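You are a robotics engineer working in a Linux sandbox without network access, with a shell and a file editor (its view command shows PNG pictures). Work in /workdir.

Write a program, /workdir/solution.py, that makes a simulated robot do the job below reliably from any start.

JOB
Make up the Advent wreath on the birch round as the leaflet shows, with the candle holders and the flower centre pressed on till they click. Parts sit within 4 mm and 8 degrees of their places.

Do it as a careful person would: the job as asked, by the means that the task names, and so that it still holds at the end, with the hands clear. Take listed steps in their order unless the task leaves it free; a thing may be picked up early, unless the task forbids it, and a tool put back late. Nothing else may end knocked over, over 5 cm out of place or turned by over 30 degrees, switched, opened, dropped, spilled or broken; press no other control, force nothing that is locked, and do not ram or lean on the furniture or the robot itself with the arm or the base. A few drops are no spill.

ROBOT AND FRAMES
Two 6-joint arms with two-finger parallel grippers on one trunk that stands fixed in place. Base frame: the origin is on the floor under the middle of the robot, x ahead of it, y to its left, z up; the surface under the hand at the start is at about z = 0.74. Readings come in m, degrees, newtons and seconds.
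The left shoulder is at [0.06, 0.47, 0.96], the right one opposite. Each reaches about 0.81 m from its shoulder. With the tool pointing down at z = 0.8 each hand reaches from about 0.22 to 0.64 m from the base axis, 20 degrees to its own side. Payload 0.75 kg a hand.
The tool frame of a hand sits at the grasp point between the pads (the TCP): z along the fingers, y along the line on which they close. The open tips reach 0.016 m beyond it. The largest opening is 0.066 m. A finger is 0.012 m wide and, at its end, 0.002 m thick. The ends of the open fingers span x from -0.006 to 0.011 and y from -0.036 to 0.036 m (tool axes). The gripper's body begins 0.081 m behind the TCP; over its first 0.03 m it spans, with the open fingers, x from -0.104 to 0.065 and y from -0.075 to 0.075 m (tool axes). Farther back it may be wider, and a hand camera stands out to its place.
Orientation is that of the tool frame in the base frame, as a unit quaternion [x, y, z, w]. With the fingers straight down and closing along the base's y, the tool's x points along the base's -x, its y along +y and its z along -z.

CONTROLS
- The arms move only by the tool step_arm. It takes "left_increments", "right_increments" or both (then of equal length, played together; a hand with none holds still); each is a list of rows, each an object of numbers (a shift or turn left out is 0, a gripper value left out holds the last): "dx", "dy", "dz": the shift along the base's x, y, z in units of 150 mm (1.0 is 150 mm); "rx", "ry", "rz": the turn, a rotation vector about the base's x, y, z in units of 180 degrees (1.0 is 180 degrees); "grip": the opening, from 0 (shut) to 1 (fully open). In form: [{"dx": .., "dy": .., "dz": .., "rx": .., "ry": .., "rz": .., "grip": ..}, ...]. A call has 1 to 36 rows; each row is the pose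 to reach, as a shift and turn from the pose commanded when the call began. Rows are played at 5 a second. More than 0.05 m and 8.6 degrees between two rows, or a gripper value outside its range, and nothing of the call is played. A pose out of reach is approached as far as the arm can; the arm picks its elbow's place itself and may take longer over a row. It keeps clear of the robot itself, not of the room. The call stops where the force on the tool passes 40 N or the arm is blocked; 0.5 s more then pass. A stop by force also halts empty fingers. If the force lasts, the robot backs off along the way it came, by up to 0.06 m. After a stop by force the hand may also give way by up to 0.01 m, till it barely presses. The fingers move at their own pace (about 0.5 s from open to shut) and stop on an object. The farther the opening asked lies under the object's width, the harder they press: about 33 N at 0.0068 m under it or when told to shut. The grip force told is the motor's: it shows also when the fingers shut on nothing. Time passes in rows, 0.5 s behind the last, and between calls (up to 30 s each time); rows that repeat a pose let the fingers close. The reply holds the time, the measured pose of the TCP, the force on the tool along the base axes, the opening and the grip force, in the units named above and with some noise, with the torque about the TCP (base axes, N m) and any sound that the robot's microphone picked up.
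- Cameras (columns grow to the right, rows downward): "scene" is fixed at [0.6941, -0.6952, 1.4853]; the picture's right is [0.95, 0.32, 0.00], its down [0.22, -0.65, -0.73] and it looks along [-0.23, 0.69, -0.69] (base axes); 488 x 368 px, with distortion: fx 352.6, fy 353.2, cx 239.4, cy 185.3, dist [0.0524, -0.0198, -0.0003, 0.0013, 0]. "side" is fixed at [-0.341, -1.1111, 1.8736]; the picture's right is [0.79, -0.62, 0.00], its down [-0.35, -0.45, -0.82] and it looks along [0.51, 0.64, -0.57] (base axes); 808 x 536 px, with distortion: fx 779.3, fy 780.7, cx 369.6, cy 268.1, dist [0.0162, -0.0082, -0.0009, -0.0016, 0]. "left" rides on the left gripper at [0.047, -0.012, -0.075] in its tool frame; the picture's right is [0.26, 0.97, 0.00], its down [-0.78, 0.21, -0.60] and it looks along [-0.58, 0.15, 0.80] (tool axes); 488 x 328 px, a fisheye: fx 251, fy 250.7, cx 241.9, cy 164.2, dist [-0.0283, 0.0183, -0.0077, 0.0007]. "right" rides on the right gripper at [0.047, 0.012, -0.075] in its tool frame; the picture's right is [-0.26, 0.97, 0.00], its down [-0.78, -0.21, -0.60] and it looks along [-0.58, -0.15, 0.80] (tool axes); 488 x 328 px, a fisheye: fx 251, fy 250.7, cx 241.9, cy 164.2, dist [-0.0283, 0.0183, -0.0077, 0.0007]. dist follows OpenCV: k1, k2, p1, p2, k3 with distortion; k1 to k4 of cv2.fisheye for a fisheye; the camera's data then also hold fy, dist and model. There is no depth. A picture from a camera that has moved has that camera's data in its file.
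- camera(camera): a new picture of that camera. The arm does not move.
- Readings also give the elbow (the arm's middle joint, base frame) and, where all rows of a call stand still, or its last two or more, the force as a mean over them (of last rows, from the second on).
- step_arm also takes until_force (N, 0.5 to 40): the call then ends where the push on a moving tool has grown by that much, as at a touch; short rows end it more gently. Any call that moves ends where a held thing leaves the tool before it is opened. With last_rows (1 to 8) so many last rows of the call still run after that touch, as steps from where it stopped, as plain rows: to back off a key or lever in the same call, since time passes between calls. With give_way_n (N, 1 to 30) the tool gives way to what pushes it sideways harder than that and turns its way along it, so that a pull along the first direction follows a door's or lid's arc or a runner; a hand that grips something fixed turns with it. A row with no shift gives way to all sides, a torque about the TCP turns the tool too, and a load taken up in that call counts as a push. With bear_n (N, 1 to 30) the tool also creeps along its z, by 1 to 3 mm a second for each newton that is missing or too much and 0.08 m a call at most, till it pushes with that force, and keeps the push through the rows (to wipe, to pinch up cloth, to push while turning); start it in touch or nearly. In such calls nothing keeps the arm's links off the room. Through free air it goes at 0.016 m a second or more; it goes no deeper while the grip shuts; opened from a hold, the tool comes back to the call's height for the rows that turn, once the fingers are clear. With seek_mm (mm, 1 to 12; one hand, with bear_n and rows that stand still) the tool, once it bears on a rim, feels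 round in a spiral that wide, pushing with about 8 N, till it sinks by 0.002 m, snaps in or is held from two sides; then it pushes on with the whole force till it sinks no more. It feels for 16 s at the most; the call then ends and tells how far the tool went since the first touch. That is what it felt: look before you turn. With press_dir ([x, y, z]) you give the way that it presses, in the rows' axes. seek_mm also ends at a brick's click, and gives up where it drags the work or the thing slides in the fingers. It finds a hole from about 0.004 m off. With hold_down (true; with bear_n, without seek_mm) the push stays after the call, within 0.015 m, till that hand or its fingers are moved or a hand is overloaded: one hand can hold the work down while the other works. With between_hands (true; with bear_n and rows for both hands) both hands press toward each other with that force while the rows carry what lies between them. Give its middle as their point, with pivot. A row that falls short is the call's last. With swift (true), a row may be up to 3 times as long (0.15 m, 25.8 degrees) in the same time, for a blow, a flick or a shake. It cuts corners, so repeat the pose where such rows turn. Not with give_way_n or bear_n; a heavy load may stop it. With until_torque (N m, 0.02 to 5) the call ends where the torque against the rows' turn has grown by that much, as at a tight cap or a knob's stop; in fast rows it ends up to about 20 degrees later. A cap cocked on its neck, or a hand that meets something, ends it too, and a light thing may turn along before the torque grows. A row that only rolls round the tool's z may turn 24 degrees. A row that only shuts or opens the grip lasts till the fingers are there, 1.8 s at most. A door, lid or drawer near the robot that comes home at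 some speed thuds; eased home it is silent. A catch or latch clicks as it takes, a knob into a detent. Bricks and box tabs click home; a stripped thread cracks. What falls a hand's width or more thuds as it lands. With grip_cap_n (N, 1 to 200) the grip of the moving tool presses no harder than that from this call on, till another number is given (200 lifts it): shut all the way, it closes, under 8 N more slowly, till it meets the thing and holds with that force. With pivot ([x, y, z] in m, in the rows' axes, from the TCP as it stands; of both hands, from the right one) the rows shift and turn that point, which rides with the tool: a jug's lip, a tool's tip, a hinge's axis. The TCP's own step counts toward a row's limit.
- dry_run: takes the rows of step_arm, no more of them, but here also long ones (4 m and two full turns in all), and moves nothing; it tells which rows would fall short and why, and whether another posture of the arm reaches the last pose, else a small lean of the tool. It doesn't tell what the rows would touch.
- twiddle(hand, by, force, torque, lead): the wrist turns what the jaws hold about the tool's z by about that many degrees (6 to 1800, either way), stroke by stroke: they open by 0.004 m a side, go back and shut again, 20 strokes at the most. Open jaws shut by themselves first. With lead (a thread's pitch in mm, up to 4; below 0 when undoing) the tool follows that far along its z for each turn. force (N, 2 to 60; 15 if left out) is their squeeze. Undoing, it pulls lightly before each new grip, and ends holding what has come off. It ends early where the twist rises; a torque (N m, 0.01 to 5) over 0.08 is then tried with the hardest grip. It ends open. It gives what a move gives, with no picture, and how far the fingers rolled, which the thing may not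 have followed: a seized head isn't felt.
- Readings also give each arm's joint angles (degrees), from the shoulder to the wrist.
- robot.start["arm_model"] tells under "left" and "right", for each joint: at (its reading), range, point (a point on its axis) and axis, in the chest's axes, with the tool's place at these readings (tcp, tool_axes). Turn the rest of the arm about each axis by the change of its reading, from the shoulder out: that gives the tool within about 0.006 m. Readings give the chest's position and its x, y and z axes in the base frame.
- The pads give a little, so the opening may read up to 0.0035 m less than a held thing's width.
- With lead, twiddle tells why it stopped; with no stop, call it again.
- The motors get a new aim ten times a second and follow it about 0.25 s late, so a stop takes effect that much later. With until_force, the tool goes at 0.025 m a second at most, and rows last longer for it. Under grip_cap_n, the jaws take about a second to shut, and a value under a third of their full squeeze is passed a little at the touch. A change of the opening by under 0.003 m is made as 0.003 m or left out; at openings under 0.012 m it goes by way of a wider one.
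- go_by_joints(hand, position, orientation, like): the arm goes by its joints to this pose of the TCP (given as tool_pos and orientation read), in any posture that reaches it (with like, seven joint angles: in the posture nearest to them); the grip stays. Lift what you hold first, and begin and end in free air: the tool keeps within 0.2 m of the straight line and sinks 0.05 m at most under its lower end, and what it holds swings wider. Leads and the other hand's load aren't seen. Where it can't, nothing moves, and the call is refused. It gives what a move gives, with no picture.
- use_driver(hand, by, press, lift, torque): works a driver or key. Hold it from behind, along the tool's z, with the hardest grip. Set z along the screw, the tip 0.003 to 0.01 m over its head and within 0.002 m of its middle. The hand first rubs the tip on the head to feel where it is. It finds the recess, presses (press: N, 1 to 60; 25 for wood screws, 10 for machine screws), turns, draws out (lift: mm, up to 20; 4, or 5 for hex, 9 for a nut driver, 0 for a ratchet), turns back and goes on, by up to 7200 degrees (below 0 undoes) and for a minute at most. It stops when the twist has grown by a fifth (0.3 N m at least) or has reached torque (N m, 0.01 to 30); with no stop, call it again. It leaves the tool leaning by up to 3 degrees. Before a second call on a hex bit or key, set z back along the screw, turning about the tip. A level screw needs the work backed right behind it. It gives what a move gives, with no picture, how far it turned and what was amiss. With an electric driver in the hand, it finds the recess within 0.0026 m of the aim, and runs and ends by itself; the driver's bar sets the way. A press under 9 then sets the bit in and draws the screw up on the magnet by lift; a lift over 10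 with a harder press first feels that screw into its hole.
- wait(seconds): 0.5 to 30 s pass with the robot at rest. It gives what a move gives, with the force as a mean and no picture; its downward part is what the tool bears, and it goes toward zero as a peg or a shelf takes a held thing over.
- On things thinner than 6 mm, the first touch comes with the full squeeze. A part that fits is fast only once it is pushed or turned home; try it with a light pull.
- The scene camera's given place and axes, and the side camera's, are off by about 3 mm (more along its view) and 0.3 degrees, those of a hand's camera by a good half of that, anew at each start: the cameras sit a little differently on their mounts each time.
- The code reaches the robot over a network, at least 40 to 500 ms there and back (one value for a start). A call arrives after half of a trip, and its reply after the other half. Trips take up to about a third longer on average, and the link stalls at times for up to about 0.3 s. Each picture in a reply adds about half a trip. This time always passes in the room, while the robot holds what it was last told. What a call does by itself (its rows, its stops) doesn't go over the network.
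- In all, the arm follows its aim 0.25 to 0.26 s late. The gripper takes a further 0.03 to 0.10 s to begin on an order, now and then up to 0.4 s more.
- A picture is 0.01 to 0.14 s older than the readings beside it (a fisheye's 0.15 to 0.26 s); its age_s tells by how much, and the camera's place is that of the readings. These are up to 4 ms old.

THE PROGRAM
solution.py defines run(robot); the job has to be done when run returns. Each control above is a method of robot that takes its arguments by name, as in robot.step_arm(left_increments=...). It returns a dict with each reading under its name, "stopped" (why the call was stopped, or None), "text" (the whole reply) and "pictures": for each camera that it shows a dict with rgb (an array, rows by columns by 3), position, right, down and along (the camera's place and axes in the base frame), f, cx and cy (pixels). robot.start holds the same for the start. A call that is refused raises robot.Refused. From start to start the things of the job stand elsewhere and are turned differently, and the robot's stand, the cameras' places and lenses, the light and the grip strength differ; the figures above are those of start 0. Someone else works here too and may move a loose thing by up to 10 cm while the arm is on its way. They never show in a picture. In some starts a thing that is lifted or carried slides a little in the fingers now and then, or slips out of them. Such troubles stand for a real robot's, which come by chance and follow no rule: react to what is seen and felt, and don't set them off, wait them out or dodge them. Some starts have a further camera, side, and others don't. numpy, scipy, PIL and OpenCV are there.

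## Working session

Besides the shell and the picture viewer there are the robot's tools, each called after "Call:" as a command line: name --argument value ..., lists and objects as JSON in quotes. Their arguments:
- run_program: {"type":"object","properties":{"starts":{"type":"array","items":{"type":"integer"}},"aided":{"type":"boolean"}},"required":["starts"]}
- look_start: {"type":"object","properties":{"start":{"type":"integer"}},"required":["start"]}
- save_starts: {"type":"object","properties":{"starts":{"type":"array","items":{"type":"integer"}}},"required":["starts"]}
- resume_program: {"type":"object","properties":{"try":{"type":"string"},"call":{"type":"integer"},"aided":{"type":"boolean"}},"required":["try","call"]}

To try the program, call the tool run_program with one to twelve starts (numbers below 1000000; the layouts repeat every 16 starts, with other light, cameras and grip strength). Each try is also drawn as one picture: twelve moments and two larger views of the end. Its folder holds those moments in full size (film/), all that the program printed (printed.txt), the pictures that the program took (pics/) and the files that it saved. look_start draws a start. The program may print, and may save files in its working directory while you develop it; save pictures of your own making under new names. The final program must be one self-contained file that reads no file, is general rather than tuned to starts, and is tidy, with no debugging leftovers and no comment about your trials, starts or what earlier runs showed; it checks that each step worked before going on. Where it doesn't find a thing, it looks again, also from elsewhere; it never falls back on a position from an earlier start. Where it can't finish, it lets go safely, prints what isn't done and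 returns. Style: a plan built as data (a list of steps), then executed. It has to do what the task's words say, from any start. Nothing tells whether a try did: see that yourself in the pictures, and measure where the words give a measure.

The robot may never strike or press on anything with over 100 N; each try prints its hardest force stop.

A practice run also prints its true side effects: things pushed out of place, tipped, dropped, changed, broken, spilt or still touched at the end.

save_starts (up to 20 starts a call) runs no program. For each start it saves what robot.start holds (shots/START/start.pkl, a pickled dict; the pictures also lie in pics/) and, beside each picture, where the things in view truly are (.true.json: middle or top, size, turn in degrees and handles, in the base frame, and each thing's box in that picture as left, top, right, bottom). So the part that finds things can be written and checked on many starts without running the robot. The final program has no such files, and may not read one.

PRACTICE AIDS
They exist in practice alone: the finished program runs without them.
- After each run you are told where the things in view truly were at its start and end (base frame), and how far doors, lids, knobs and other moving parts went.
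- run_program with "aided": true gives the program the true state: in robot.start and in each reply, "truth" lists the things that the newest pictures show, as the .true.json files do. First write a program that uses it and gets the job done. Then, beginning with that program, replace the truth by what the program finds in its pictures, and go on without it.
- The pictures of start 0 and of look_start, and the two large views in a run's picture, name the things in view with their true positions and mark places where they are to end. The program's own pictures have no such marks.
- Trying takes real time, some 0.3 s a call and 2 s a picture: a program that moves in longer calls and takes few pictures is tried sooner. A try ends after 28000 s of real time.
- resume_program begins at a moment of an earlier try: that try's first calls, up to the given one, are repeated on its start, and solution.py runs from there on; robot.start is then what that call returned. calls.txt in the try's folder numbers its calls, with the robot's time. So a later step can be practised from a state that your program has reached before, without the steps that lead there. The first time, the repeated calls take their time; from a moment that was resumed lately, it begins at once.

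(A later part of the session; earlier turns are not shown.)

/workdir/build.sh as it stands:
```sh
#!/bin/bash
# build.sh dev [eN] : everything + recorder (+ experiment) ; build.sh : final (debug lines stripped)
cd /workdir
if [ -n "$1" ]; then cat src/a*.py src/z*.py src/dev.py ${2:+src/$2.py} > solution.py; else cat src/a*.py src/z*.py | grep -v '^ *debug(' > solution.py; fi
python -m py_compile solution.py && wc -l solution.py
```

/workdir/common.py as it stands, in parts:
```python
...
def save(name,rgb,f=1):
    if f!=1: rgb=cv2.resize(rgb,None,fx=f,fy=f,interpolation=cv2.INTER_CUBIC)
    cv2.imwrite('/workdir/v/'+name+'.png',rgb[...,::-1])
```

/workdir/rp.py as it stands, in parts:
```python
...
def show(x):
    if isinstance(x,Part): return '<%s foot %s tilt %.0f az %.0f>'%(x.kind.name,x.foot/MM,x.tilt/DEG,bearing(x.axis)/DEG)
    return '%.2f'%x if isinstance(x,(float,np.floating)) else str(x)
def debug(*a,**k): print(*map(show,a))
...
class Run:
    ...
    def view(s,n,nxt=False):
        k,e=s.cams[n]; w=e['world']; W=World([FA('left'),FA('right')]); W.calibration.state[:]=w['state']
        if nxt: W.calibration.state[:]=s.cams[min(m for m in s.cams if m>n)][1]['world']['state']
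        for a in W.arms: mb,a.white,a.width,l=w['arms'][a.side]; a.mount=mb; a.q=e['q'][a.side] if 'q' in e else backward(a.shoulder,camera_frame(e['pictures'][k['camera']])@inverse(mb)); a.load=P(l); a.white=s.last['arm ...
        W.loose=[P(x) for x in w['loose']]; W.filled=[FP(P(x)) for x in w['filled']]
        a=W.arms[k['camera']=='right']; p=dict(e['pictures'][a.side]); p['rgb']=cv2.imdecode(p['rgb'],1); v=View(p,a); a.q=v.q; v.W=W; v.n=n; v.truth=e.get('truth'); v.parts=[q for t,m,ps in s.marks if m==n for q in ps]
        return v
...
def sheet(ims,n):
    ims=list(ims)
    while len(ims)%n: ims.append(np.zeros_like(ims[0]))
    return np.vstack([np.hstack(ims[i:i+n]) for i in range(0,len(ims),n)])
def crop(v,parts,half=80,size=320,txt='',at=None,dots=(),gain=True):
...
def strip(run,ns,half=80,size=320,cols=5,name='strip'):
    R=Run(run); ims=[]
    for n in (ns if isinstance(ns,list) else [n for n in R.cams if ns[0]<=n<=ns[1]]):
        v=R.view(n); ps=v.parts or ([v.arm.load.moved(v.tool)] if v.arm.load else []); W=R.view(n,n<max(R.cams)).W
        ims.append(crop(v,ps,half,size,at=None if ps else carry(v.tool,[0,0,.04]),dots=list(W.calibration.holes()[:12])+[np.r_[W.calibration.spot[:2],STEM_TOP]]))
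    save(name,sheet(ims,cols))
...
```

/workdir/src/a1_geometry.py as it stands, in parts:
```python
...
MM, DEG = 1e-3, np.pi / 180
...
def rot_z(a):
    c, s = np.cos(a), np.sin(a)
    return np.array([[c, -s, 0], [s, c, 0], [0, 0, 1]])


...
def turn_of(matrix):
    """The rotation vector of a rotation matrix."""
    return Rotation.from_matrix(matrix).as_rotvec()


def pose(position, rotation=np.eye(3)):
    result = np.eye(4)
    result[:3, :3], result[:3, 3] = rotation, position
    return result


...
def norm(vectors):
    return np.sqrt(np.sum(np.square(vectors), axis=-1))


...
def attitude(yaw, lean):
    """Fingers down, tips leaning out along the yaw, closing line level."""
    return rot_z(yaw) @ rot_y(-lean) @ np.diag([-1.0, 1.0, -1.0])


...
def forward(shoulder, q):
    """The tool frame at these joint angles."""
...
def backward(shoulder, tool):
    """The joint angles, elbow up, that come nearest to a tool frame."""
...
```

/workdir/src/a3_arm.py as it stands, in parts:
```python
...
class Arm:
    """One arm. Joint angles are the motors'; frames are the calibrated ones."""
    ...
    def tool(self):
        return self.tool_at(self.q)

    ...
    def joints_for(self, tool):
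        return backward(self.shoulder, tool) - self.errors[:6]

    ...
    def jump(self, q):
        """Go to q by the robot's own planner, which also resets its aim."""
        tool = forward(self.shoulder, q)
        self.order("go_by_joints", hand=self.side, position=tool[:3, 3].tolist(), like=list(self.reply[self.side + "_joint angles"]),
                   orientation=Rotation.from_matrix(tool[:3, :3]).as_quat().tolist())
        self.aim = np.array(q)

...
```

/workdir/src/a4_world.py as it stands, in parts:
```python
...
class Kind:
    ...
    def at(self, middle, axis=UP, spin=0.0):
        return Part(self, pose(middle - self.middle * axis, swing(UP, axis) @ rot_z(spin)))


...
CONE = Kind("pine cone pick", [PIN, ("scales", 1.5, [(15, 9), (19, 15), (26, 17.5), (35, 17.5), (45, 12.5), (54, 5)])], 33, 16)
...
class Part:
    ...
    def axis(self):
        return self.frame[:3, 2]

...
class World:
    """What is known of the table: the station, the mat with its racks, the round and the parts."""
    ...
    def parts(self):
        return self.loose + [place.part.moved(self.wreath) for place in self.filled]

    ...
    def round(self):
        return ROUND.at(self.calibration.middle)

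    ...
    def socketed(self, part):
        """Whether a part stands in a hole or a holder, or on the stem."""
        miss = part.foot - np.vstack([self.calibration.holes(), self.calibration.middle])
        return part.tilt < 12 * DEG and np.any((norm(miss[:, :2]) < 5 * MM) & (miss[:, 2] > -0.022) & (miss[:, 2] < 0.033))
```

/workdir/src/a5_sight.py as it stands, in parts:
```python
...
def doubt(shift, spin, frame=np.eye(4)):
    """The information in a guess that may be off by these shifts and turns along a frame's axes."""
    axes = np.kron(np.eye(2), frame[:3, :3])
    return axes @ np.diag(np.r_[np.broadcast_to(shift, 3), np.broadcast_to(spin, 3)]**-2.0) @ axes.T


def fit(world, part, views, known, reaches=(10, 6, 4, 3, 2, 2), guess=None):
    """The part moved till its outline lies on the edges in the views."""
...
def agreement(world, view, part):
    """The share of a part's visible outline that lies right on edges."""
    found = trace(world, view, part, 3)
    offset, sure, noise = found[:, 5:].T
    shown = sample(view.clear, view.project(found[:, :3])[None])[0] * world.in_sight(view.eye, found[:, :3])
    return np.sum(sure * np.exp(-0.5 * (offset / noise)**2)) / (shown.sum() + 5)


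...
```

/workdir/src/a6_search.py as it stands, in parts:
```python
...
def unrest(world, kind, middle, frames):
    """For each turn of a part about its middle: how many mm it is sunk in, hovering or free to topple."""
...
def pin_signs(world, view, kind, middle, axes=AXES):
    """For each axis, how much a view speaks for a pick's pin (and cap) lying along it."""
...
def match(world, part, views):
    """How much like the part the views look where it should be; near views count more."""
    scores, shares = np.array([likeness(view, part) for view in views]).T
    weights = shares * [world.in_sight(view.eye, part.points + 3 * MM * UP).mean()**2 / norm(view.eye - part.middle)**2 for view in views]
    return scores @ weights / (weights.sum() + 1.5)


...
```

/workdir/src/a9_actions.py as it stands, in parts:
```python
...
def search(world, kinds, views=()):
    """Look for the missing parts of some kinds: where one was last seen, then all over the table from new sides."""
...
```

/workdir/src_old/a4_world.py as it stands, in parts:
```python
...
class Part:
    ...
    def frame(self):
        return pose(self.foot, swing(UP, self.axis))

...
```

```bash
cd /workdir && cat st.py; python dl2.py 016_start0 369-536 MOVE,blocked,hover,"in hand",placed
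```

```text
from rp import *
R=Run(sys.argv[1]); ims=[]; ns=list(map(int,sys.argv[2].split(','))); h=int(sys.argv[3]) if len(sys.argv)>3 else 40
for n in ns:
    side=R.view(n,True); p=R.view(n).parts[0]; own=[m for m in (n-1,n+1,n-2) if m in R.cams][0]
    vs=[R.view(own),R.view(n)]; st=R.cams[min(m for m in R.cams if m>n)][1]['world']['state']
    for k,(nm,a,e) in enumerate(R.L):
        if nm=='mark' and a=='in hand' and e['n']==n and 'state' in e: st=e['state']
    vs.sort(key=lambda v:v.arm.load is None)
    for v,hh in zip(vs,(h,h*.6)):
        v.W.calibration.state[:]=st; v.place()
        ims.append(crop(v,[p],hh,300,at=p.foot+p.axis*.004,dots=list(v.W.calibration.holes()[:12])+[np.r_[v.W.calibration.spot[:2],STEM_TOP]]))
save('a',sheet(ims[::2]+ims[1::2],len(ns)))

369 MOVE flower centre None right 35.00 3.86 383:[-1.1 -1.9 9.2] t3 h[-1.1 -1.9 9.2] h[-1.5 -1.7 0.6] blocked@384 389:[2.8 0.1 14.2] t0 h[2.8 0.1 14.2] h[-0.4 -0.2 6.7] h[-0.6 0.4 3.8] h[-0.7 -0.3 1.7] h[-0.8 -0.3 1.2] h[-0.1 -1.1 1.1] h[1.1 0.1 3.8] h[-0.2 0.1 2.2] h[0.1 0.1 -1.4] 403:[0.7 0.9 -2.4] t1 blocked@403 408:[-0.9 -1. 12.] t0 h[-1.8 -1. 12.] h[-0.6 -1.8 4.7] h[0.1 -0.7 3.7] h[0.2 -0.6 3.7] h[0.7 0. 3.2] h[0.7 -0.6 1.6] h[-0.1 -1.4 -0.3] 420:[1.1 0.7 -2.3] t0 blocked@420 425:[-1.2 0.6 10.9] t2 h[-0.7 -0.2 10.9] h[0.3 1.1 9.] h[0.3 0.6 5.1] h[-0.8 -1.2 1.4] h[-0.3 -0.1 1.9] h[-0.1 0.1 -0.9] 435:[0.3 1.5 -1.7] t1 blocked@435 440:[-1.3 -0.1 11.7] t1 h[-0.8 0.7 11.7] h[0.9 -1.4 6.4] h[0.1 -0.1 5.] h[-0.4 -0.3 0.9] h[-0.3 0.1 -1.5] 448:[-0.2 -0.1 -5.9] t1
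462 placed [-0. -0.4 0.3 -0.7 0.4 -0.1] [0.87, 0.78] True <[475.4 66.6 797.3] tilt 1 az 57>
468 MOVE candle holder 9 left 30.00 3.98 481:[-0.7 0.2 4.3] t1 h[-0.7 0.2 4.3] h[0.2 -0.6 3.9] h[-0.8 0.1 -0.9] 489:[-0.5 0.1 -1.7] t1 blocked@489 494:[1.7 -2. 9.2] t1 h[1.7 -2. 9.2] h[0.4 -1.1 6.] h[0.7 -1.4 5.] h[-0.4 -0.4 2.3] h[-0.2 -0.1 -1.1] 503:[0.1 0.3 -2.1] t1 blocked@503 508:[2.4 -3.3 13.] t1 h[1.5 -3.3 13.] h[0.9 -0.3 7.5] h[-1. 1.8 0.4] blocked@510 515:[-3.1 1.4 4.7] t1 h[-2.6 0.6 4.7] h[-0.8 1.1 -0.2] 521:[-0.5 0.6 -3.9] t2
536 placed [-0.9 0.3 0.7 0.5 -1.6 0.] [0.84, 0.75] True <[551.6 2.3 759.7] tilt 2 az -163>
```

```bash
cd /workdir && for r in 13 0; do grep -E 'press|snap|MOVE (candle holder|flower)' runs/016_start$r/debug.txt | sed -E 's/ +/ /g; s/\[ /[/g' | awk '/MOVE/{printf "\n%s\n",$0;next} /snap/{printf " SNAP";next} {match($0,/press \[[^]]*\] \[[^]]*\]/); printf " %s", substr($0,RSTART+6,RLENGTH-6)}' | grep -v '^$' | head -16; done
cat > t64.py <<'E'
from rp import *
R=Run('016_start0'); ims=[]
for n in (189,200,207,208,217,218):
    v=R.view(n); p=R.view(208 if n<210 else 218).parts[0] if n>201 else (R.view(201).parts[0] if n>195 else R.view(186).parts[0]); ims.append(crop(v,[p],150,400))
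save('a',sheet(ims,3))
E
python t64.py
```

```text
178|360 MOVE flower centre None right 35.00 3.41
 SNAP
221|450 MOVE candle holder 9 left 35.00 4.85
 [1.6 -1.2 3.7] [1. 0.6 16.6] [1.4 -1.1 2.6] [4.2 -3.2 15.4] SNAP [0.8 -0.6 0.6] [13. -10.7 14. ]
259|525 MOVE candle holder 0 left 15.00 1.94
 [0.8 -0.3 5.4] [-0.5 1.2 8.6] [1.4 -0.3 3.4] [4.5 -0.7 15.1] [1. -0. 3.2] [5.2 -3.2 15.6] [0.9 0.4 2.9] [4.9 -3. 18. ] [0.6 0.3 1.4] [6.1 -1.9 16.4] SNAP [0.2 0.3 -1.2] [7.5 -3.5 18.8]
296|596 MOVE candle holder 6 left 15.00 1.95
 [0.4 -1.3 3.5] [1. -1.9 17.7] SNAP [0.2 -0.6 0.7] [3.4 -6.1 16.1]
336|671 MOVE candle holder 3 left 25.00 3.94
 [1.6 -0.7 4.2] [-4.8 3.8 19.5] [1.8 -0.8 3.7] [-1.3 1.1 22.5] [1.4 -0.6 2.6] [-0.2 -0.3 19.9] [1.1 -0.1 1.4] [2.6 -1.7 18.4] SNAP [0.6 0.3 0.2] [6.4 -6.1 18.1]
369|802 MOVE flower centre None right 35.00 3.86
 SNAP [0.5 0.2 -0.4] [6.7 3.6 12.5]
468|949 MOVE candle holder 9 left 30.00 3.98
 [-0.1 -0.1 4.7] [6.9 -6.9 11.4] [-0.2 0.1 4. ] [6.4 -6. 13. ] [-0.3 0.3 3.4] [3.2 -3.1 16.6] [-0.3 0.2 3.3] [3. -2.7 19. ] [-0.5 0.4 1. ] [5.1 -4.4 18.2] SNAP [-0.1 0.1 -0.2] [2.8 -3.3 22.3]
541|1068 MOVE candle holder 0 left 10.00 1.77
 SNAP [0.1 0.6 0.4] [-1.2 4.7 16.4]
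578|1144 MOVE candle holder 6 left 10.00 1.84
 [1.5 -1.8 2.6] [0. -1.7 16.6] [1.4 -1.6 2.6] [2.6 -3.7 17.7] [1.4 -1.4 2.5] [3.1 -4.9 18.6] [1.2 -1.2 2.5] [3.8 -7.9 18.9] [1. -1. 2.4] [4.5 -7.7 21.1] [0.7 -0.7 2.4] [5.5 -10.3 23.8] [0.7 -0.6 2.5] [5.6 -11. 26.7] [0.7 -0.5 2.5] [5.3 -8.5 30.3] [0.6 -0.5 2.4] [5.7 -9.3 34.1] [0.6 -0.2 2.3] [6.8 -9.1 36.4]
630|1247 MOVE candle holder 6 right 10.00 1.77
 [0.9 0.4 4.5] [1.8 -1. 16.4] [0.8 0.3 3.5] [3.3 1.1 16.9] [0.7 0. 3.3] [2.6 1.1 18.5] [0.7 -0.1 1.5] [3.3 2.3 17.3] SNAP [0.6 -0.4 -0. ] [3.7 2.6 20.9]
682|1332 MOVE candle holder 3 left 5.00 1.81
706|1393 MOVE candle holder 3 left 10.00 2.19
730|1444 MOVE candle holder 3 left 10.00 2.18
754|1494 MOVE candle holder 3 left 10.00 2.18
778|1545 MOVE candle holder 3 left 10.00 2.20
802|1596 MOVE candle holder 3 left 10.00 2.19
```

View /workdir/v/a.png

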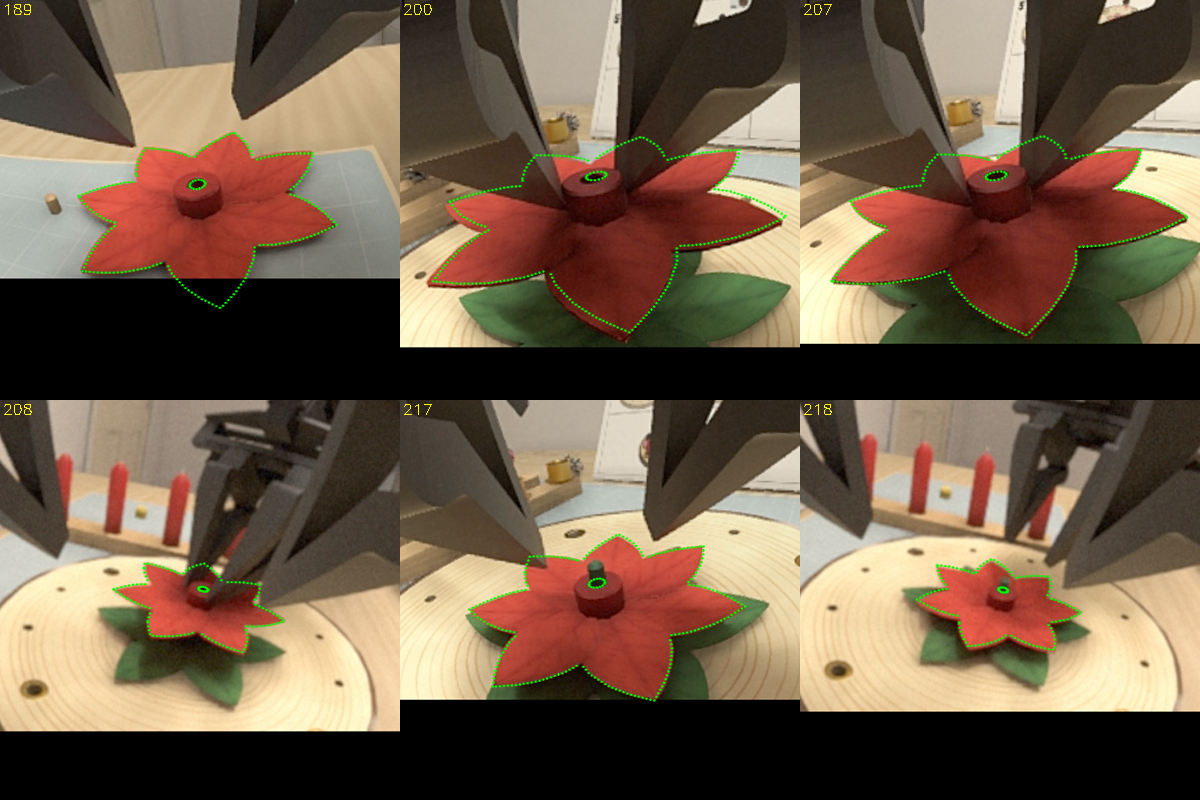

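```bash
cd /workdir && python st.py 016_start0 403,420,448,489,503 45 && grep -E '^(39[7-9]|40[0-3]|41[6-9]|420|44[4-8]|48[3-9]|49[89]|50[0-3]|51[6-9]|52[0-4])\|' runs/016_start0/debug.txt | grep -E 'sink|holes|in hand' | cut -c1-160
```

```text
398|850   sink [0.1 0.2 3. ] 0.89 [-6.1 -8.7  4.1] [ 0.2  0.2  0.5 -0.4  0.5  0.2]
399|852   sink [0.4 0.6 3.1] 1.84 [-10.2 -12.4   5.5] [-0.1  0.   0.4 -0.2  0.7 -0.1]
400|853   sink [1.  1.6 3. ] 2.75 [ -9.5 -11.2   5.6] [-0.   0.   0.3 -0.2  0.7 -0. ]
401|854   sink [1.1 1.7 2.9] 3.77 [2.5 3.5 9.6] [-0.   0.7 -0.3 -0.2  0.3 -0. ]
403|854 holes [[3, 2, 9, 10], [1, 5, 0, 6, 11, 9]] 0.24 [477.1  67.8   4. ]
403|854 in hand [-0.1 -0.   1.3  0.1  1.  -0.1] 0.76 <flower centre foot [477.7  68.7 803.6] tilt 1 az 66> off [ 0.7  0.9 -2.4]
416|870   sink [0.6 1.  2.9] 1.45 [ 1.8  0.2 12.1] [-0.2  0.1 -0.2  0.1  0.2 -0.3]
417|871   sink [0.7 1.  2.9] 2.48 [ 2.7  1.5 11.7] [-0.2  0.1 -0.5  0.1  0.3 -0.2]
418|872   sink [0.7 1.  2.8] 3.58 [ 3.   2.1 12.4] [-0.2  0.1 -0.7 -0.   0.3 -0.1]
420|872 holes [[3, 2, 9, 10], [1, 5, 0, 6, 11, 9]] 0.21 [477.7  68.3   4. ]
420|872 in hand [-0.1 -0.2  1.1  0.2  3.9 -0. ] 0.73 <flower centre foot [478.8  69.1 803.7] tilt 0 az 84> off [ 1.1  0.7 -2.3]
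445|900   sink [-0.1  0.3  0.8] 0.28 [1.2 0.8 1.8] [-0.2  0.4  0.1 -0.1  0.4  0. ]
446|901   sink [-0.3  0.1 -0.5] 0.45 [-3.7 -3.3  1.6] [-0.2  0.3  0.4 -0.   0.2  0. ]
448|901 holes [[3, 2, 9, 10], [1, 5, 0, 6, 11, 9]] 0.16 [475.3  66.6   3.9]
448|901 in hand [ 0.  -0.1  1.3  0.1  1.   0. ] 0.72 <flower centre foot [475.1  66.5 800.1] tilt 1 az -116> off [-0.2 -0.1 -5.9]
484|983   sink [ 0.3 -0.3  2.9] 0.85 [ 0.  -0.3  5.2] [-0.2  0.5  0.1  0.3  0.5 -0.5]
485|984   sink [ 0.4 -0.4  2.8] 1.90 [-10.1   8.7   5.4] [-0.2  0.2  0.3  0.2  0.5 -0.3]
486|985   sink [ 0.8 -0.6  2.6] 2.95 [ 3.7 -3.7  9.8] [-0.   0.7 -0.4  0.1  0.3 -0.2]
487|986   sink [ 0.9 -0.7  2.6] 4.02 [ 5.3 -4.8  9.8] [-0.1  0.8 -0.8  0.1  0.4 -0.3]
489|986 holes [[8, 11, 10], [8, 5, 4, 3]] 0.17 [475.3  66.8   4.1]
489|986 in hand [ 0.4 -0.1 -0.2  0.2  1.5 -0.3] 0.76 <candle holder foot [552.6  -0.6 771.3] tilt 1 az 72> off [-0.5  0.1 -1.7]
499|999   sink [ 0.4 -0.4  2.9] 0.97 [ 2.9 -4.2  8.4] [-0.3  1.2 -0.4  0.5  0.6 -0.6]
500|1000   sink [ 0.7 -0.4  2.6] 2.05 [ 2.9 -2.6 10.3] [-0.1  0.9 -0.5  0.4  0.6 -0.4]
501|1001   sink [ 0.8 -0.7  2.5] 3.19 [ 2.9 -2.4 11.2] [-0.1  0.7 -0.6  0.4  0.7 -0.4]
503|1001 holes [[8, 11, 10], [8, 5, 4, 3]] 0.19 [474.3  67.7   4.2]
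503|1001 in hand [ 0.2  0.1  0.1 -0.5  1.3  0.2] 0.77 <candle holder foot [552.4   0.7 770.9] tilt 1 az 167> off [ 0.1  0.3 -2.1]
517|1018   sink [-0.   0.1  3.1] 0.79 [-10.3   9.1   1.2] [ 0.   0.5  0.6 -0.  -0.   0.1]
518|1020   sink [ 0.3 -0.5  1.5] 1.41 [-2.1  1.4  4.5] [-0.   0.4 -0.1 -0.1  0.7 -0.1]
519|1021   sink [ 0.2 -0.3  0.4] 1.94 [-10.6   8.8   4.3] [-0.1  0.3  0.2 -0.   0.6  0. ]
521|1021 holes [[8, 11, 10], [8, 5, 4, 3]] 0.15 [473.2  68.9   4.4]
521|1021 in hand [ 0.3 -0.  -0.3 -0.4  0.5  0.1] 0.78 <candle holder foot [550.9   2.5 769.1] tilt 2 az -54> off [-0.5  0.6 -3.9]
522|1023   sink [ 0.6 -0.6  9.8] 2.98 [-3.6  2.   5.2] [-0.1  0.1  0.2 -0.   0.6 -0.1]
523|1024   sink [ 0.5 -0.5  7.3] 3.26 [ 6.  -6.5  5.3] [-0.1  1.1 -0.8 -0.1  0.5 -0. ]
524|1025   sink [ 0.3 -0.5  5.3] 3.67 [ 7.6 -7.   8.3] [-0.1  1.  -0.8  0.   0.4 -0.1]
```

View /workdir/v/a.png

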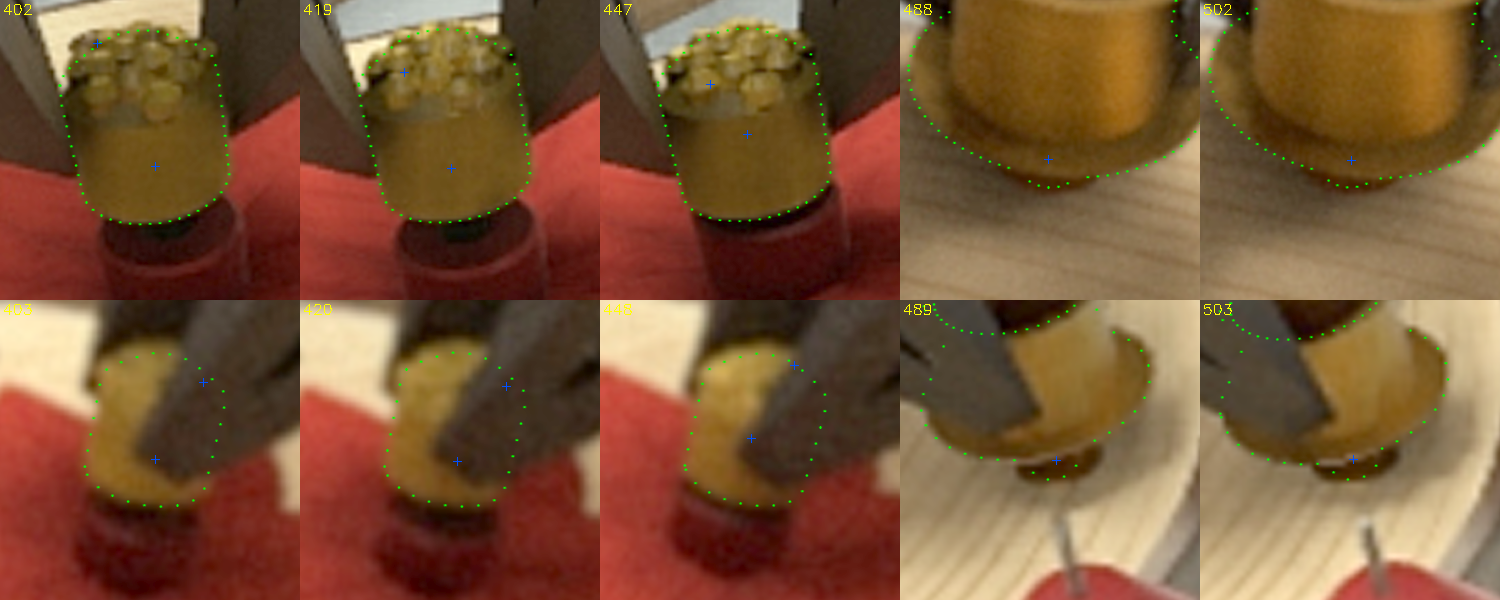

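```bash
cd /workdir && cat > t65.py <<'E'
import glob,re,sys
for d in sorted(sum((glob.glob(f'runs/{k}_start*') for k in sys.argv[1:]),[])):
    kind='';last=None;hov=None;out={};sinks=[]
    for l in open(d+'/debug.txt'):
        t=l.split(' ',1)[1].strip() if '|' in l else ''; n=l.split('|')[0]
        if t.startswith('MOVE'): kind=' '.join(t.split()[2:4])[:9]
        if t.startswith('hover'): hov=re.sub(r'\s+',' ',re.search(r'\[(.*?)\]',t)[1]).strip(); last=None
        if t.startswith('in hand') and hov:
            last=re.sub(r'\s+',' ',re.search(r'off \[(.*?)\]',t)[1]).strip(); z=float(last.split()[2])
            out.setdefault(kind.split()[0],[]).append('%s:h(%s)>(%s)'%(n,hov,last) if z>-3 else '%.0f'%z); hov=None
        elif t.startswith('blocked') and hov: out.setdefault(kind.split()[0],[]).append('x'); hov=None
    print(d)
    for k,v in out.items(): print('  ',k,' '.join(v))
E
python t65.py 014 016
```

```text
runs/014_start13
   holder 124:h(-0.2 -0.2 2.5)>(0. 0.2 -2.8) -4 -5 181:h(0.2 0.2 1.7)>(-0.7 0.6 -1.6) -5 -5 223:h(-0.3 0.3 3.4)>(0.7 -0.8 2.) -4 290:h(-0. -0.1 3.2)>(1.6 0.1 -0.7) -3 -4 -4 345:h(-0. 0.3 2.5)>(0.3 -1.3 -0.3) -3 374:h(-0. 0.2 2.2)>(-0.1 1.7 -1.1) 391:h(-0.3 0.1 2.4)>(0.3 0.8 -2.9)
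   leaf 433:h(-0.3 0. 1.9)>(-1.3 1.7 -0.8) 450:h(0.1 -0.3 2.8)>(-0.7 0.6 -0.7) 472:h(-0.1 -0.1 2.4)>(-0.3 0.9 -0.7) -6 -5 -4 -3 x x x x
   centre 681:h(0.1 0.4 1.7)>(-1.9 1.4 -0.) -6 -5 738:h(0.1 -0.4 1.3)>(-0.6 -0.3 -1.9) 752:h(0.2 -0. 2.8)>(-0.1 1.1 -1.) -5 785:h(-0.4 0.2 1.5)>(-0.1 0.5 -1.5) -5
   pick -5 -4 -3 -4 931:h(-0.1 -0.3 3.)>(-1.1 -0.1 -0.6) 945:h(0.2 -0.4 3.)>(0.1 0.1 2.7) -5 981:h(0. 0.2 2.8)>(-3.9 -0.9 0.7) -6 -5 1071:h(-0.1 0.4 1.4)>(0.3 0. -0.8) 1116:h(0. 0.3 3.3)>(-0.7 0.2 -1.9) 1133:h(-0.1 0.4 2.)>(-0.9 0.5 -0.8) -6 1170:h(0.2 -0. 1.4)>(-0.1 -0.1 -2.) -5 -5 1238:h(0.2 0.4 3.)>(-0.3 0.2 -1.2) 1273:h(-0.1 0.4 2.3)>(0.2 0.7 -1.4)
   cone 1328:h(-0.3 0.1 1.3)>(-2. 1.7 -1.3) -6 -5 -6 -7 1435:h(-0.4 -0.1 2.6)>(-0.3 -0. -0.9) 1471:h(0.1 0. 2.)>(-1.2 -0.2 -0.3) 1487:h(-0.1 0.4 2.3)>(-0.2 0.7 -0.5) -4 -4 -5 1599:h(0.2 -0. 2.6)>(-0.2 0. -0.9) 1614:h(0.3 0.2 1.7)>(0. 1. -1.2) -6 -5 -3
runs/014_start14
   holder 111:h(-0. -0.3 1.2)>(-1.1 1.6 -0.9) -4 150:h(-0.3 0.1 1.7)>(0.1 0.2 -2.7) -4 -4 -5 208:h(-0.2 0.2 2.)>(1. -0.5 -1.3) -4 -5 -5 -4 322:h(0.1 0. 2.7)>(-0.8 -1.5 -0.1) 335:h(0.4 0.1 2.8)>(1.4 -1.6 0.1) -4 -4 -4
   leaf 433:h(-0.3 0.1 1.7)>(-0.3 -1.2 -1.) -3 -11 -4 517:h(0.8 -0.5 2.)>(2.6 1.1 0.5) 549:h(1.4 -0.3 7.5)>(2.3 -2.2 0.2) 581:h(0.6 -0.7 2.7)>(-1.7 0.3 -1.4) x -4
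   centre 674:h(0.2 -0.1 2.5)>(1.4 0.1 -1.9) -3 724:h(0.3 -0.3 3.5)>(0.7 0.2 -1.9) 755:h(-0.8 0.3 7.1)>(0.5 2.7 -0.) -5 810:h(-0.4 -0. 2.4)>(1.1 -0.5 -1.9) 845:h(-0.6 0.2 2.)>(-2.4 1.8 0.3) x -3
   pick -5 -6 946:h(0.1 -0.1 3.3)>(0.2 0.8 -1.2) -4 1004:h(0.4 0.1 2.9)>(-0.9 -0.6 -1.1) -4 -5 -4 -4 -5 1131:h(0.1 0.2 2.1)>(-0.1 0.6 -2.9) -5
   cone 1195:h(0. -0.3 2.3)>(-0.1 -1. -1.3) -6 1250:h(-0.1 0.3 2.5)>(0.3 -0.1 -0.8) 1283:h(2.1 -0. 8.)>(0.1 -0.2 -0.7) 1302:h(-0.3 -0.3 2.4)>(-1.1 -1.5 -0.2) -5 1340:h(0.4 0.2 2.6)>(0.4 -0.1 -0.7) -5
runs/014_start29
runs/014_start30
   holder 113:h(-0.1 -0.1 1.4)>(-0.2 2.2 -1.) -4 142:h(0.1 -0.2 3.5)>(0.1 0.1 -2.4) -4 -5 188:h(-0.3 -0.2 2.4)>(0.5 -0.1 1.6) 206:h(-0.2 0.3 1.4)>(-1.4 0.9 -1.2) -4 -4 -5 -4 -4 -5 -3 -5 x -4
   leaf -6 519:h(0.9 -0.4 2.1)>(-0.2 -0.5 -1.8) -5 -6 -4 610:h(0.2 -0.1 2.7)>(-1. -0.8 -0.9) -6 -4
   centre -4 -5 774:h(-0.3 0.2 2.4)>(-0.5 -0. -1.7) 789:h(-0.2 -0.4 3.1)>(-0.9 0.3 -0.8) 810:h(0. -0.4 1.)>(1.5 1. -0.8) 829:h(-0.2 -0.2 2.6)>(0.3 -0.1 -2.8) 848:h(-0.3 -0. 1.7)>(-0.3 -0.9 -1.3) x -4
   pick -3 -5 -4 999:h(-0.1 0.2 2.7)>(-1.2 0.8 -0.1) 1014:h(0.2 0.2 3.)>(-0.6 -0.2 -0.9) 1039:h(-0.4 -0. 3.4)>(0.2 3. 2.9) -5 -5
   cone 1111:h(-0.4 0.1 2.)>(-0.4 0.7 -0.4) -5 -6 1187:h(0.4 0.6 2.1)>(-0.1 0.1 -0.2) -6 1229:h(-0.4 -0.1 1.8)>(-0. 1.3 -0.1) 1253:h(-0.2 -0.3 3.)>(-0.5 0.1 -0.4) x -5
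runs/016_start0
   leaf -7
   petal -5 -6 -6 -6
   centre x 403:h(0.1 0.1 -1.4)>(0.7 0.9 -2.4) 420:h(-0.1 -1.4 -0.3)>(1.1 0.7 -2.3) 435:h(-0.1 0.1 -0.9)>(0.3 1.5 -1.7) -6
   holder 489:h(-0.8 0.1 -0.9)>(-0.5 0.1 -1.7) 503:h(-0.2 -0.1 -1.1)>(0.1 0.3 -2.1) x -4 -6 -4 -8
runs/016_start13
   leaf -6
   petal -5
   centre x -6
   holder -4 -4 -4 x -5
   cone -4 -5 -5
runs/016_start14
   leaf -8
   petal -6
```

```bash
cd /workdir && cat > t66.py <<'E'
from rp import *
import re
sh=np.array([.06,.47,.96])
for run in ('016_start13','016_start0'):
    R=Run(run); lastn=-9
    for n,(nm,k,e) in R.calls.items():
        if nm=='step_arm' and "robot's body" in e['text']:
            T=pose(e['left_tool_pos'],Rotation.from_quat(e['left_orientation']).as_matrix()); q=backward(sh,T)
            if n-lastn>6 : print(run[-3:],n,'tcp',T[:3,3]/MM,'z',T[:3,2]*10,'x',T[:3,0]*10,'wrist',(T[:3,3]-.2*T[:3,2])/MM,'q',(q/DEG).round(),re.findall(r'short by [^)]*',e['text'])); lastn=n
E
python t66.py | head -24; python - <<'E'
import cv2
from common import save
im=cv2.imread('/workdir/start0/pics/000_side.png'); cv2.imwrite('/workdir/v/a.png',im)
E
```

```text
t13 544 tcp [278.  114.6 827.6] z [ 5.8 -2.7 -7.7] x [ 6.9 -3.4  6.4] wrist [161.2 168.6 980.7] q [-71.  18.  38.  82.  28.  61.] ['short by 0.02 m and 1.0 degrees']
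t13 551 tcp [286.7 103.9 833. ] z [ 5.9 -2.9 -7.5] x [ 6.8 -3.1  6.6] wrist [168.2 162.7 983. ] q [-71.  18.  36.  83.  28.  60.] ['short by 0.007 m and 0.0 degrees']
t13 605 tcp [273.6 111.6 853.4] z [ 7.5 -1.  -6.5] x [ 6.  -2.9  7.5] wrist [122.7 131.9 983.1] q [-79.  20.  32.  74.  49.  62.] ['short by 0.013 m and 1.0 degrees']
t13 612 tcp [281.4 114.3 852.9] z [ 7.6 -0.9 -6.4] x [ 6.  -2.9  7.5] wrist [129.3 133.  981.5] q [-78.  21.  32.  75.  49.  62.] ['short by 0.007 m and 0.0 degrees']
t13 629 tcp [277.6 113.8 830.3] z [ 6.2 -1.3 -7.7] x [ 7.5 -1.8  6.4] wrist [153.4 140.8 984.7] q [-74.  20.  32.  67.  37.  64.] ['short by 0.013 m and 0.0 degrees']
t13 636 tcp [283.7 105.5 826.6] z [ 6.2 -1.4 -7.7] x [ 7.5 -1.7  6.3] wrist [159.9 133.4 981.2] q [-73.  22.  30.  67.  37.  64.] ['short by 0.005 m and 0.0 degrees']
t13 652 tcp [270.2 134.1 818.3] z [ 5.8 -0.2 -8.1] x [-0.1 10.  -0.2] wrist [153.6 137.3 980.7] q [-74.  21.  32.  57.  41. -31.] ['short by 0.0 m and 4.0 degrees']
t13 678 tcp [269.  133.2 819.2] z [ 5.9 -0.2 -8.1] x [ 0.2 10.  -0.1] wrist [151.5 137.3 981. ] q [-75.  21.  32.  58.  41. -30.] ['short by 0.001 m and 7.0 degrees']
t13 705 tcp [277.9 115.3 830.9] z [ 6.  -2.2 -7.7] x [ 7.3 -2.4  6.4] wrist [157.4 159.5 984.3] q [-73.  18.  36.  75.  32.  61.] ['short by 0.014 m and 0.0 degrees']
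t13 712 tcp [284.2 111.4 828.9] z [ 6.  -2.2 -7.7] x [ 7.3 -2.3  6.4] wrist [163.6 156.4 982. ] q [-72.  19.  35.  76.  31.  60.] ['short by 0.006 m and 0.0 degrees']
t13 729 tcp [278.8 115.8 830. ] z [ 6.  -2.2 -7.7] x [ 7.3 -2.5  6.4] wrist [159.4 159.1 984.5] q [-72.  18.  36.  74.  31.  63.] ['short by 0.013 m and 0.0 degrees']
t13 736 tcp [285.9 102.7 827.3] z [ 6.  -2.2 -7.7] x [ 7.3 -2.4  6.4] wrist [166.7 147.5 981.5] q [-72.  20.  33.  74.  31.  63.] ['short by 0.004 m and 0.0 degrees']
t13 753 tcp [278.1 116.2 833. ] z [ 6.1 -2.1 -7.6] x [ 7.3 -2.1  6.5] wrist [155.2 158.9 984.9] q [-73.  18.  36.  75.  33.  59.] ['short by 0.003 m and 0.0 degrees']
t13 760 tcp [283.8 111.5 829.8] z [ 6.1 -2.2 -7.6] x [ 7.3 -2.1  6.5] wrist [161.1 154.5 981.8] q [-72.  19.  35.  76.  32.  59.] ['short by 0.006 m and 0.0 degrees']
t13 776 tcp [270.9 130.8 820.2] z [ 5.8 -0.4 -8.1] x [ 0.8 10.   0.1] wrist [155.  138.9 983. ] q [-74.  21.  32.  58.  40. -26.] ['short by 0.001 m and 4.0 degrees']
t13 784 tcp [276.3 122.5 810.2] z [ 5.3 -0.7 -8.4] x [-3.1  9.1 -2.7] wrist [170.2 136.5 979.2] q [-72.  22.  30.  55.  36. -50.] ['short by 0.004 m and 0.0 degrees']
t13 803 tcp [276.  117.2 844.4] z [ 6.2 -3.5 -7.1] x [ 5.9 -3.9  7.1] wrist [152.9 186.5 986. ] q [-72.  14.  42.  95.  29.  54.] ['short by 0.014 m and 0.0 degrees']
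t13 810 tcp [283.2 119.9 840.1] z [ 6.2 -3.3 -7.1] x [ 5.9 -4.   7. ] wrist [159.6 186.7 982.4] q [-71.  15.  42.  96.  28.  55.] ['short by 0.004 m and 0.0 degrees']
t13 826 tcp [278.8 120.1 824. ] z [ 5.7 -2.3 -7.9] x [8.2 1.1 5.7] wrist [163.9 166.  981.1] q [-71.  18.  37.  76.  29.  40.] ['short by 0.001 m and 4.0 degrees']
t13 833 tcp [285.9 117.7 817.9] z [ 5.7 -2.2 -7.9] x [8.2 2.5 5.2] wrist [171.9 162.1 976.2] q [-70.  20.  36.  75.  28.  33.] ['short by 0.004 m and 0.0 degrees']
rt0 708 tcp [279.2 286.6 826.9] z [ 5.9  1.8 -7.9] x [7.5 2.5 6.2] wrist [161.1 251.4 984.4] q [-65.   8.  54.  64.  43.  42.] ['short by 0.012 m and 0.0 degrees']
rt0 715 tcp [283.2 288.1 825. ] z [ 5.9  1.7 -7.9] x [7.5 2.5 6.1] wrist [165.4 253.3 982.8] q [-64.   8.  54.  66.  42.  42.] ['short by 0.005 m and 0.0 degrees']
rt0 732 tcp [279.4 286.5 827.4] z [ 5.9  1.7 -7.9] x [7.4 2.6 6.1] wrist [161.3 252.1 985.1] q [-65.   8.  54.  65.  42.  41.] ['short by 0.012 m and 0.0 degrees']
rt0 739 tcp [282.7 287.2 824.3] z [ 5.9  1.7 -7.9] x [7.5 2.6 6.1] wrist [164.9 252.8 982.2] q [-64.   8.  54.  66.  42.  41.] ['short by 0.005 m and 0.0 degrees']
```

View /workdir/start0/pics/000_side.png

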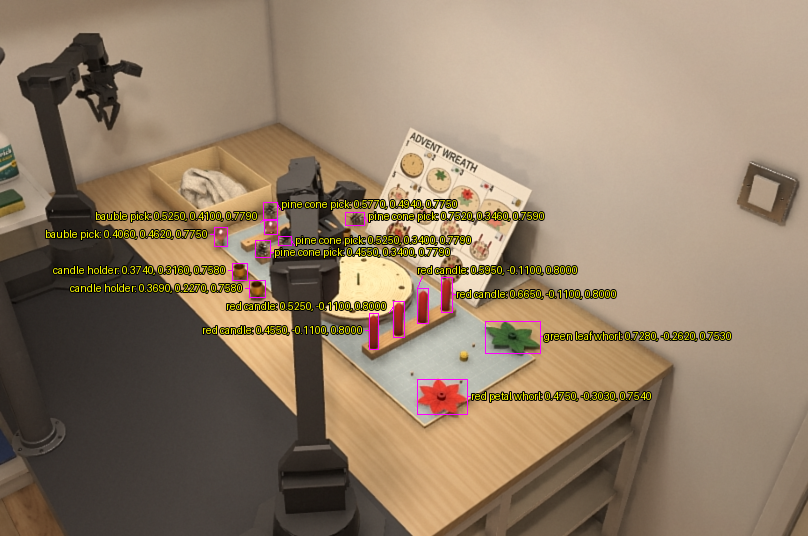

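```bash
cd /workdir && cat > t64.py <<'E'
from rp import *
R=Run('016_start13'); ims=[]
for n in (389,439,492):
    ns=[m for m in R.cams if n-4<=m<=n][-2:]; V=[R.view(m) for m in ns]; p=V[-1].parts[0]; W=V[-1].W; W.loose=[q for q in W.loose if norm(q.middle-p.middle)>.015]
    up=fit(W,CONE.at(p.middle),V,doubt(12*MM,(.03,.03,.3)))
    for q in (p,up): print(n,show(q),'match %.2f'%match(W,q,V),[round(float(pin_signs(W,v,CONE,q.middle,q.axis[None])[0]),2) for v in V],W.socketed(q),unrest(W,CONE,q.middle,q.frame[None,:3,:3]),[round(agreement(W,v,q),2) for v in V])
    ims+=[crop(v,[p,up],70,400) for v in V]
save('a',sheet(ims,3))
E
python t64.py
```

```text
389 <pine cone pick foot [645.6 274.2 803.2] tilt 129 az 39> match 0.67 [-0.2, -0.14] False [0.] [np.float64(0.6), np.float64(0.69)]
389 <pine cone pick foot [665.1 288.7 750.6] tilt 0 az 129> match 0.66 [0.0, 0.0] True [12.] [np.float64(0.75), np.float64(0.74)]
439 <pine cone pick foot [575.5 272.8 803.7] tilt 128 az 39> match 0.73 [-0.24, 0.04] False [0.] [np.float64(0.61), np.float64(0.75)]
439 <pine cone pick foot [595.6 288.  751.2] tilt 0 az -179> match 0.74 [0.0, 0.0] True [12.] [np.float64(0.78), np.float64(0.77)]
492 <pine cone pick foot [646.3 273.7 803.9] tilt 130 az 39> match 0.72 [0.0, 0.05] False [0.] [np.float64(0.62), np.float64(0.71)]
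492 <pine cone pick foot [665.1 288.6 751.3] tilt 0 az 109> match 0.73 [0.0, 0.0] True [12.] [np.float64(0.77), np.float64(0.76)]
```

View /workdir/v/a.png

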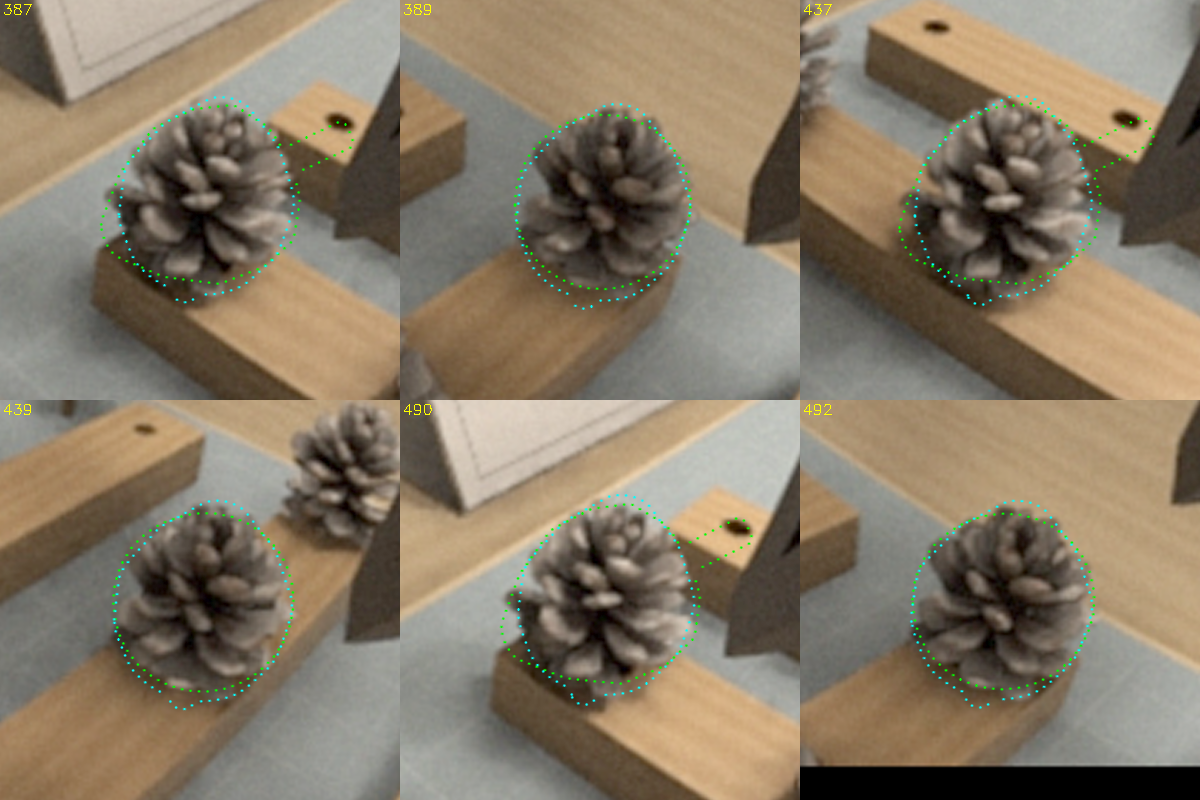

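```bash
cd /workdir
cat > src/e10.py <<'E'
def main(robot):
    import re
    w=World([Arm(robot,'left'),Arm(robot,'right')]); out=[]
    for arm in w.arms: arm.jump(arm.joints_for(arm.home))
    def test(arm,tool):
        o=forward(arm.shoulder,arm.aim); sh,sp=(tool-o)[:3,3]/.15,turn_of(tool[:3,:3]@o[:3,:3].T)/np.pi
        r=robot._r.dry_run(**{arm.side+'_increments':[dict(zip(("dx","dy","dz","rx","ry","rz"),np.r_[sh,sp].tolist()))]}); return r['text']
    arm=w.arms[0]; first=True
    for wy in (0.15,-0.03,0.3,0.7):
      for lean,roll in ((30,0),(60,0),(40,180),(60,120)):
        line='wy %.2f lean %d roll %d: '%(wy,lean,roll)
        for wz in (0.84,0.88,0.92,0.96,0.99):
            if wz-.2*np.cos(lean*DEG)<.72: continue
            lo,hi=0.10,0.36
            for k in range(5):
                x=(lo+hi)/2; Rm=attitude(-20*DEG if wy<.5 else 20*DEG,lean*DEG)@rot_z(roll*DEG*.9); t=test(arm,pose(np.array([x,wy,wz])+.1997*Rm[:,2],Rm))
                if first or (k==0 and wz==.92 and wy==.15): out.append(t[:300]); first=False
                if 'body' in t: lo=x
                else: hi=x
            line+=' z%.2f x>%.3f'%(wz,hi)
        print(line)
    print(*out,sep='\n')
E
./build.sh dev e10; cat src/e7.py
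```

```text
1946 solution.py

def run(robot):
    r=Rec(robot)
    try: main(r)
    finally: r.done()
Z=np.zeros(3)
def main(r):
    (L,R),cal=devcal(r); W=World(cal); TT=alltruth(r); W.loose=[truepart(t) for t in TT]; r.mark('truth',T=TT); c=cal.middle
    W.loose+=[Part(CONE,np.r_[c[0]+x,c[1]+.19,.752],UP) for x in RACK_SLOTS]
    def rad(a,p): return bearing(p-a.shoulder)
    for x,y,sw in ((-.08,-.30,0),(.1,-.35,-25),(.12,-.22,25),(-.05,-.2,30)):
        p=c+[x,y,-.01]; r.mark('survey'); look_at(W,R,p,rad(R,p)+sw*DEG,58*DEG,.28)
    for t in TT:
        if 'whorl' in t['name'] or t['name']=='red candle' and t['centre'][0]<.46:
            p=np.array(t['centre'])
            for sw,dip in ((-40,50),(40,45)): r.mark('close',t=t); look_at(W,R,p,rad(R,p)+sw*DEG,dip*DEG,.16)
    travel(W,R,R.tool_at(parkq(R)))
    r.mark('leaflet'); travel(W,L,pose([.66,c[1]+.0,.90],attitude(-25*DEG,62*DEG)),rest=1); L.look()
    for x,y,sw in ((.13,.22,0),(.13,.40,0),(0,.42,35),(0,.26,-30),(-.03,.22,30),(-.18,.16,0),(-.18,.28,40),(-.15,.38,0),(.05,.38,-30)):
        p=c+[x,y,0]; r.mark('survey'); look_at(W,L,p,rad(L,p)+sw*DEG,60*DEG,.28)
    S=[t for t in TT if t['centre'][1]>c[1]]
    for t in sorted(S,key=lambda t:t['centre'][0]):
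        p=np.array(t['centre'])
        if t['tilt']==0 and abs(t['yaw']+90)<6 and 'holder' not in t['name'] and int(p[0]*1000)%2: continue
        for sw,dip in ((-50,45),(45,42)): r.mark('close',t=t); look_at(W,L,p,rad(L,p)+sw*DEG,dip*DEG,.15)
    print('done',len(r.log))
```

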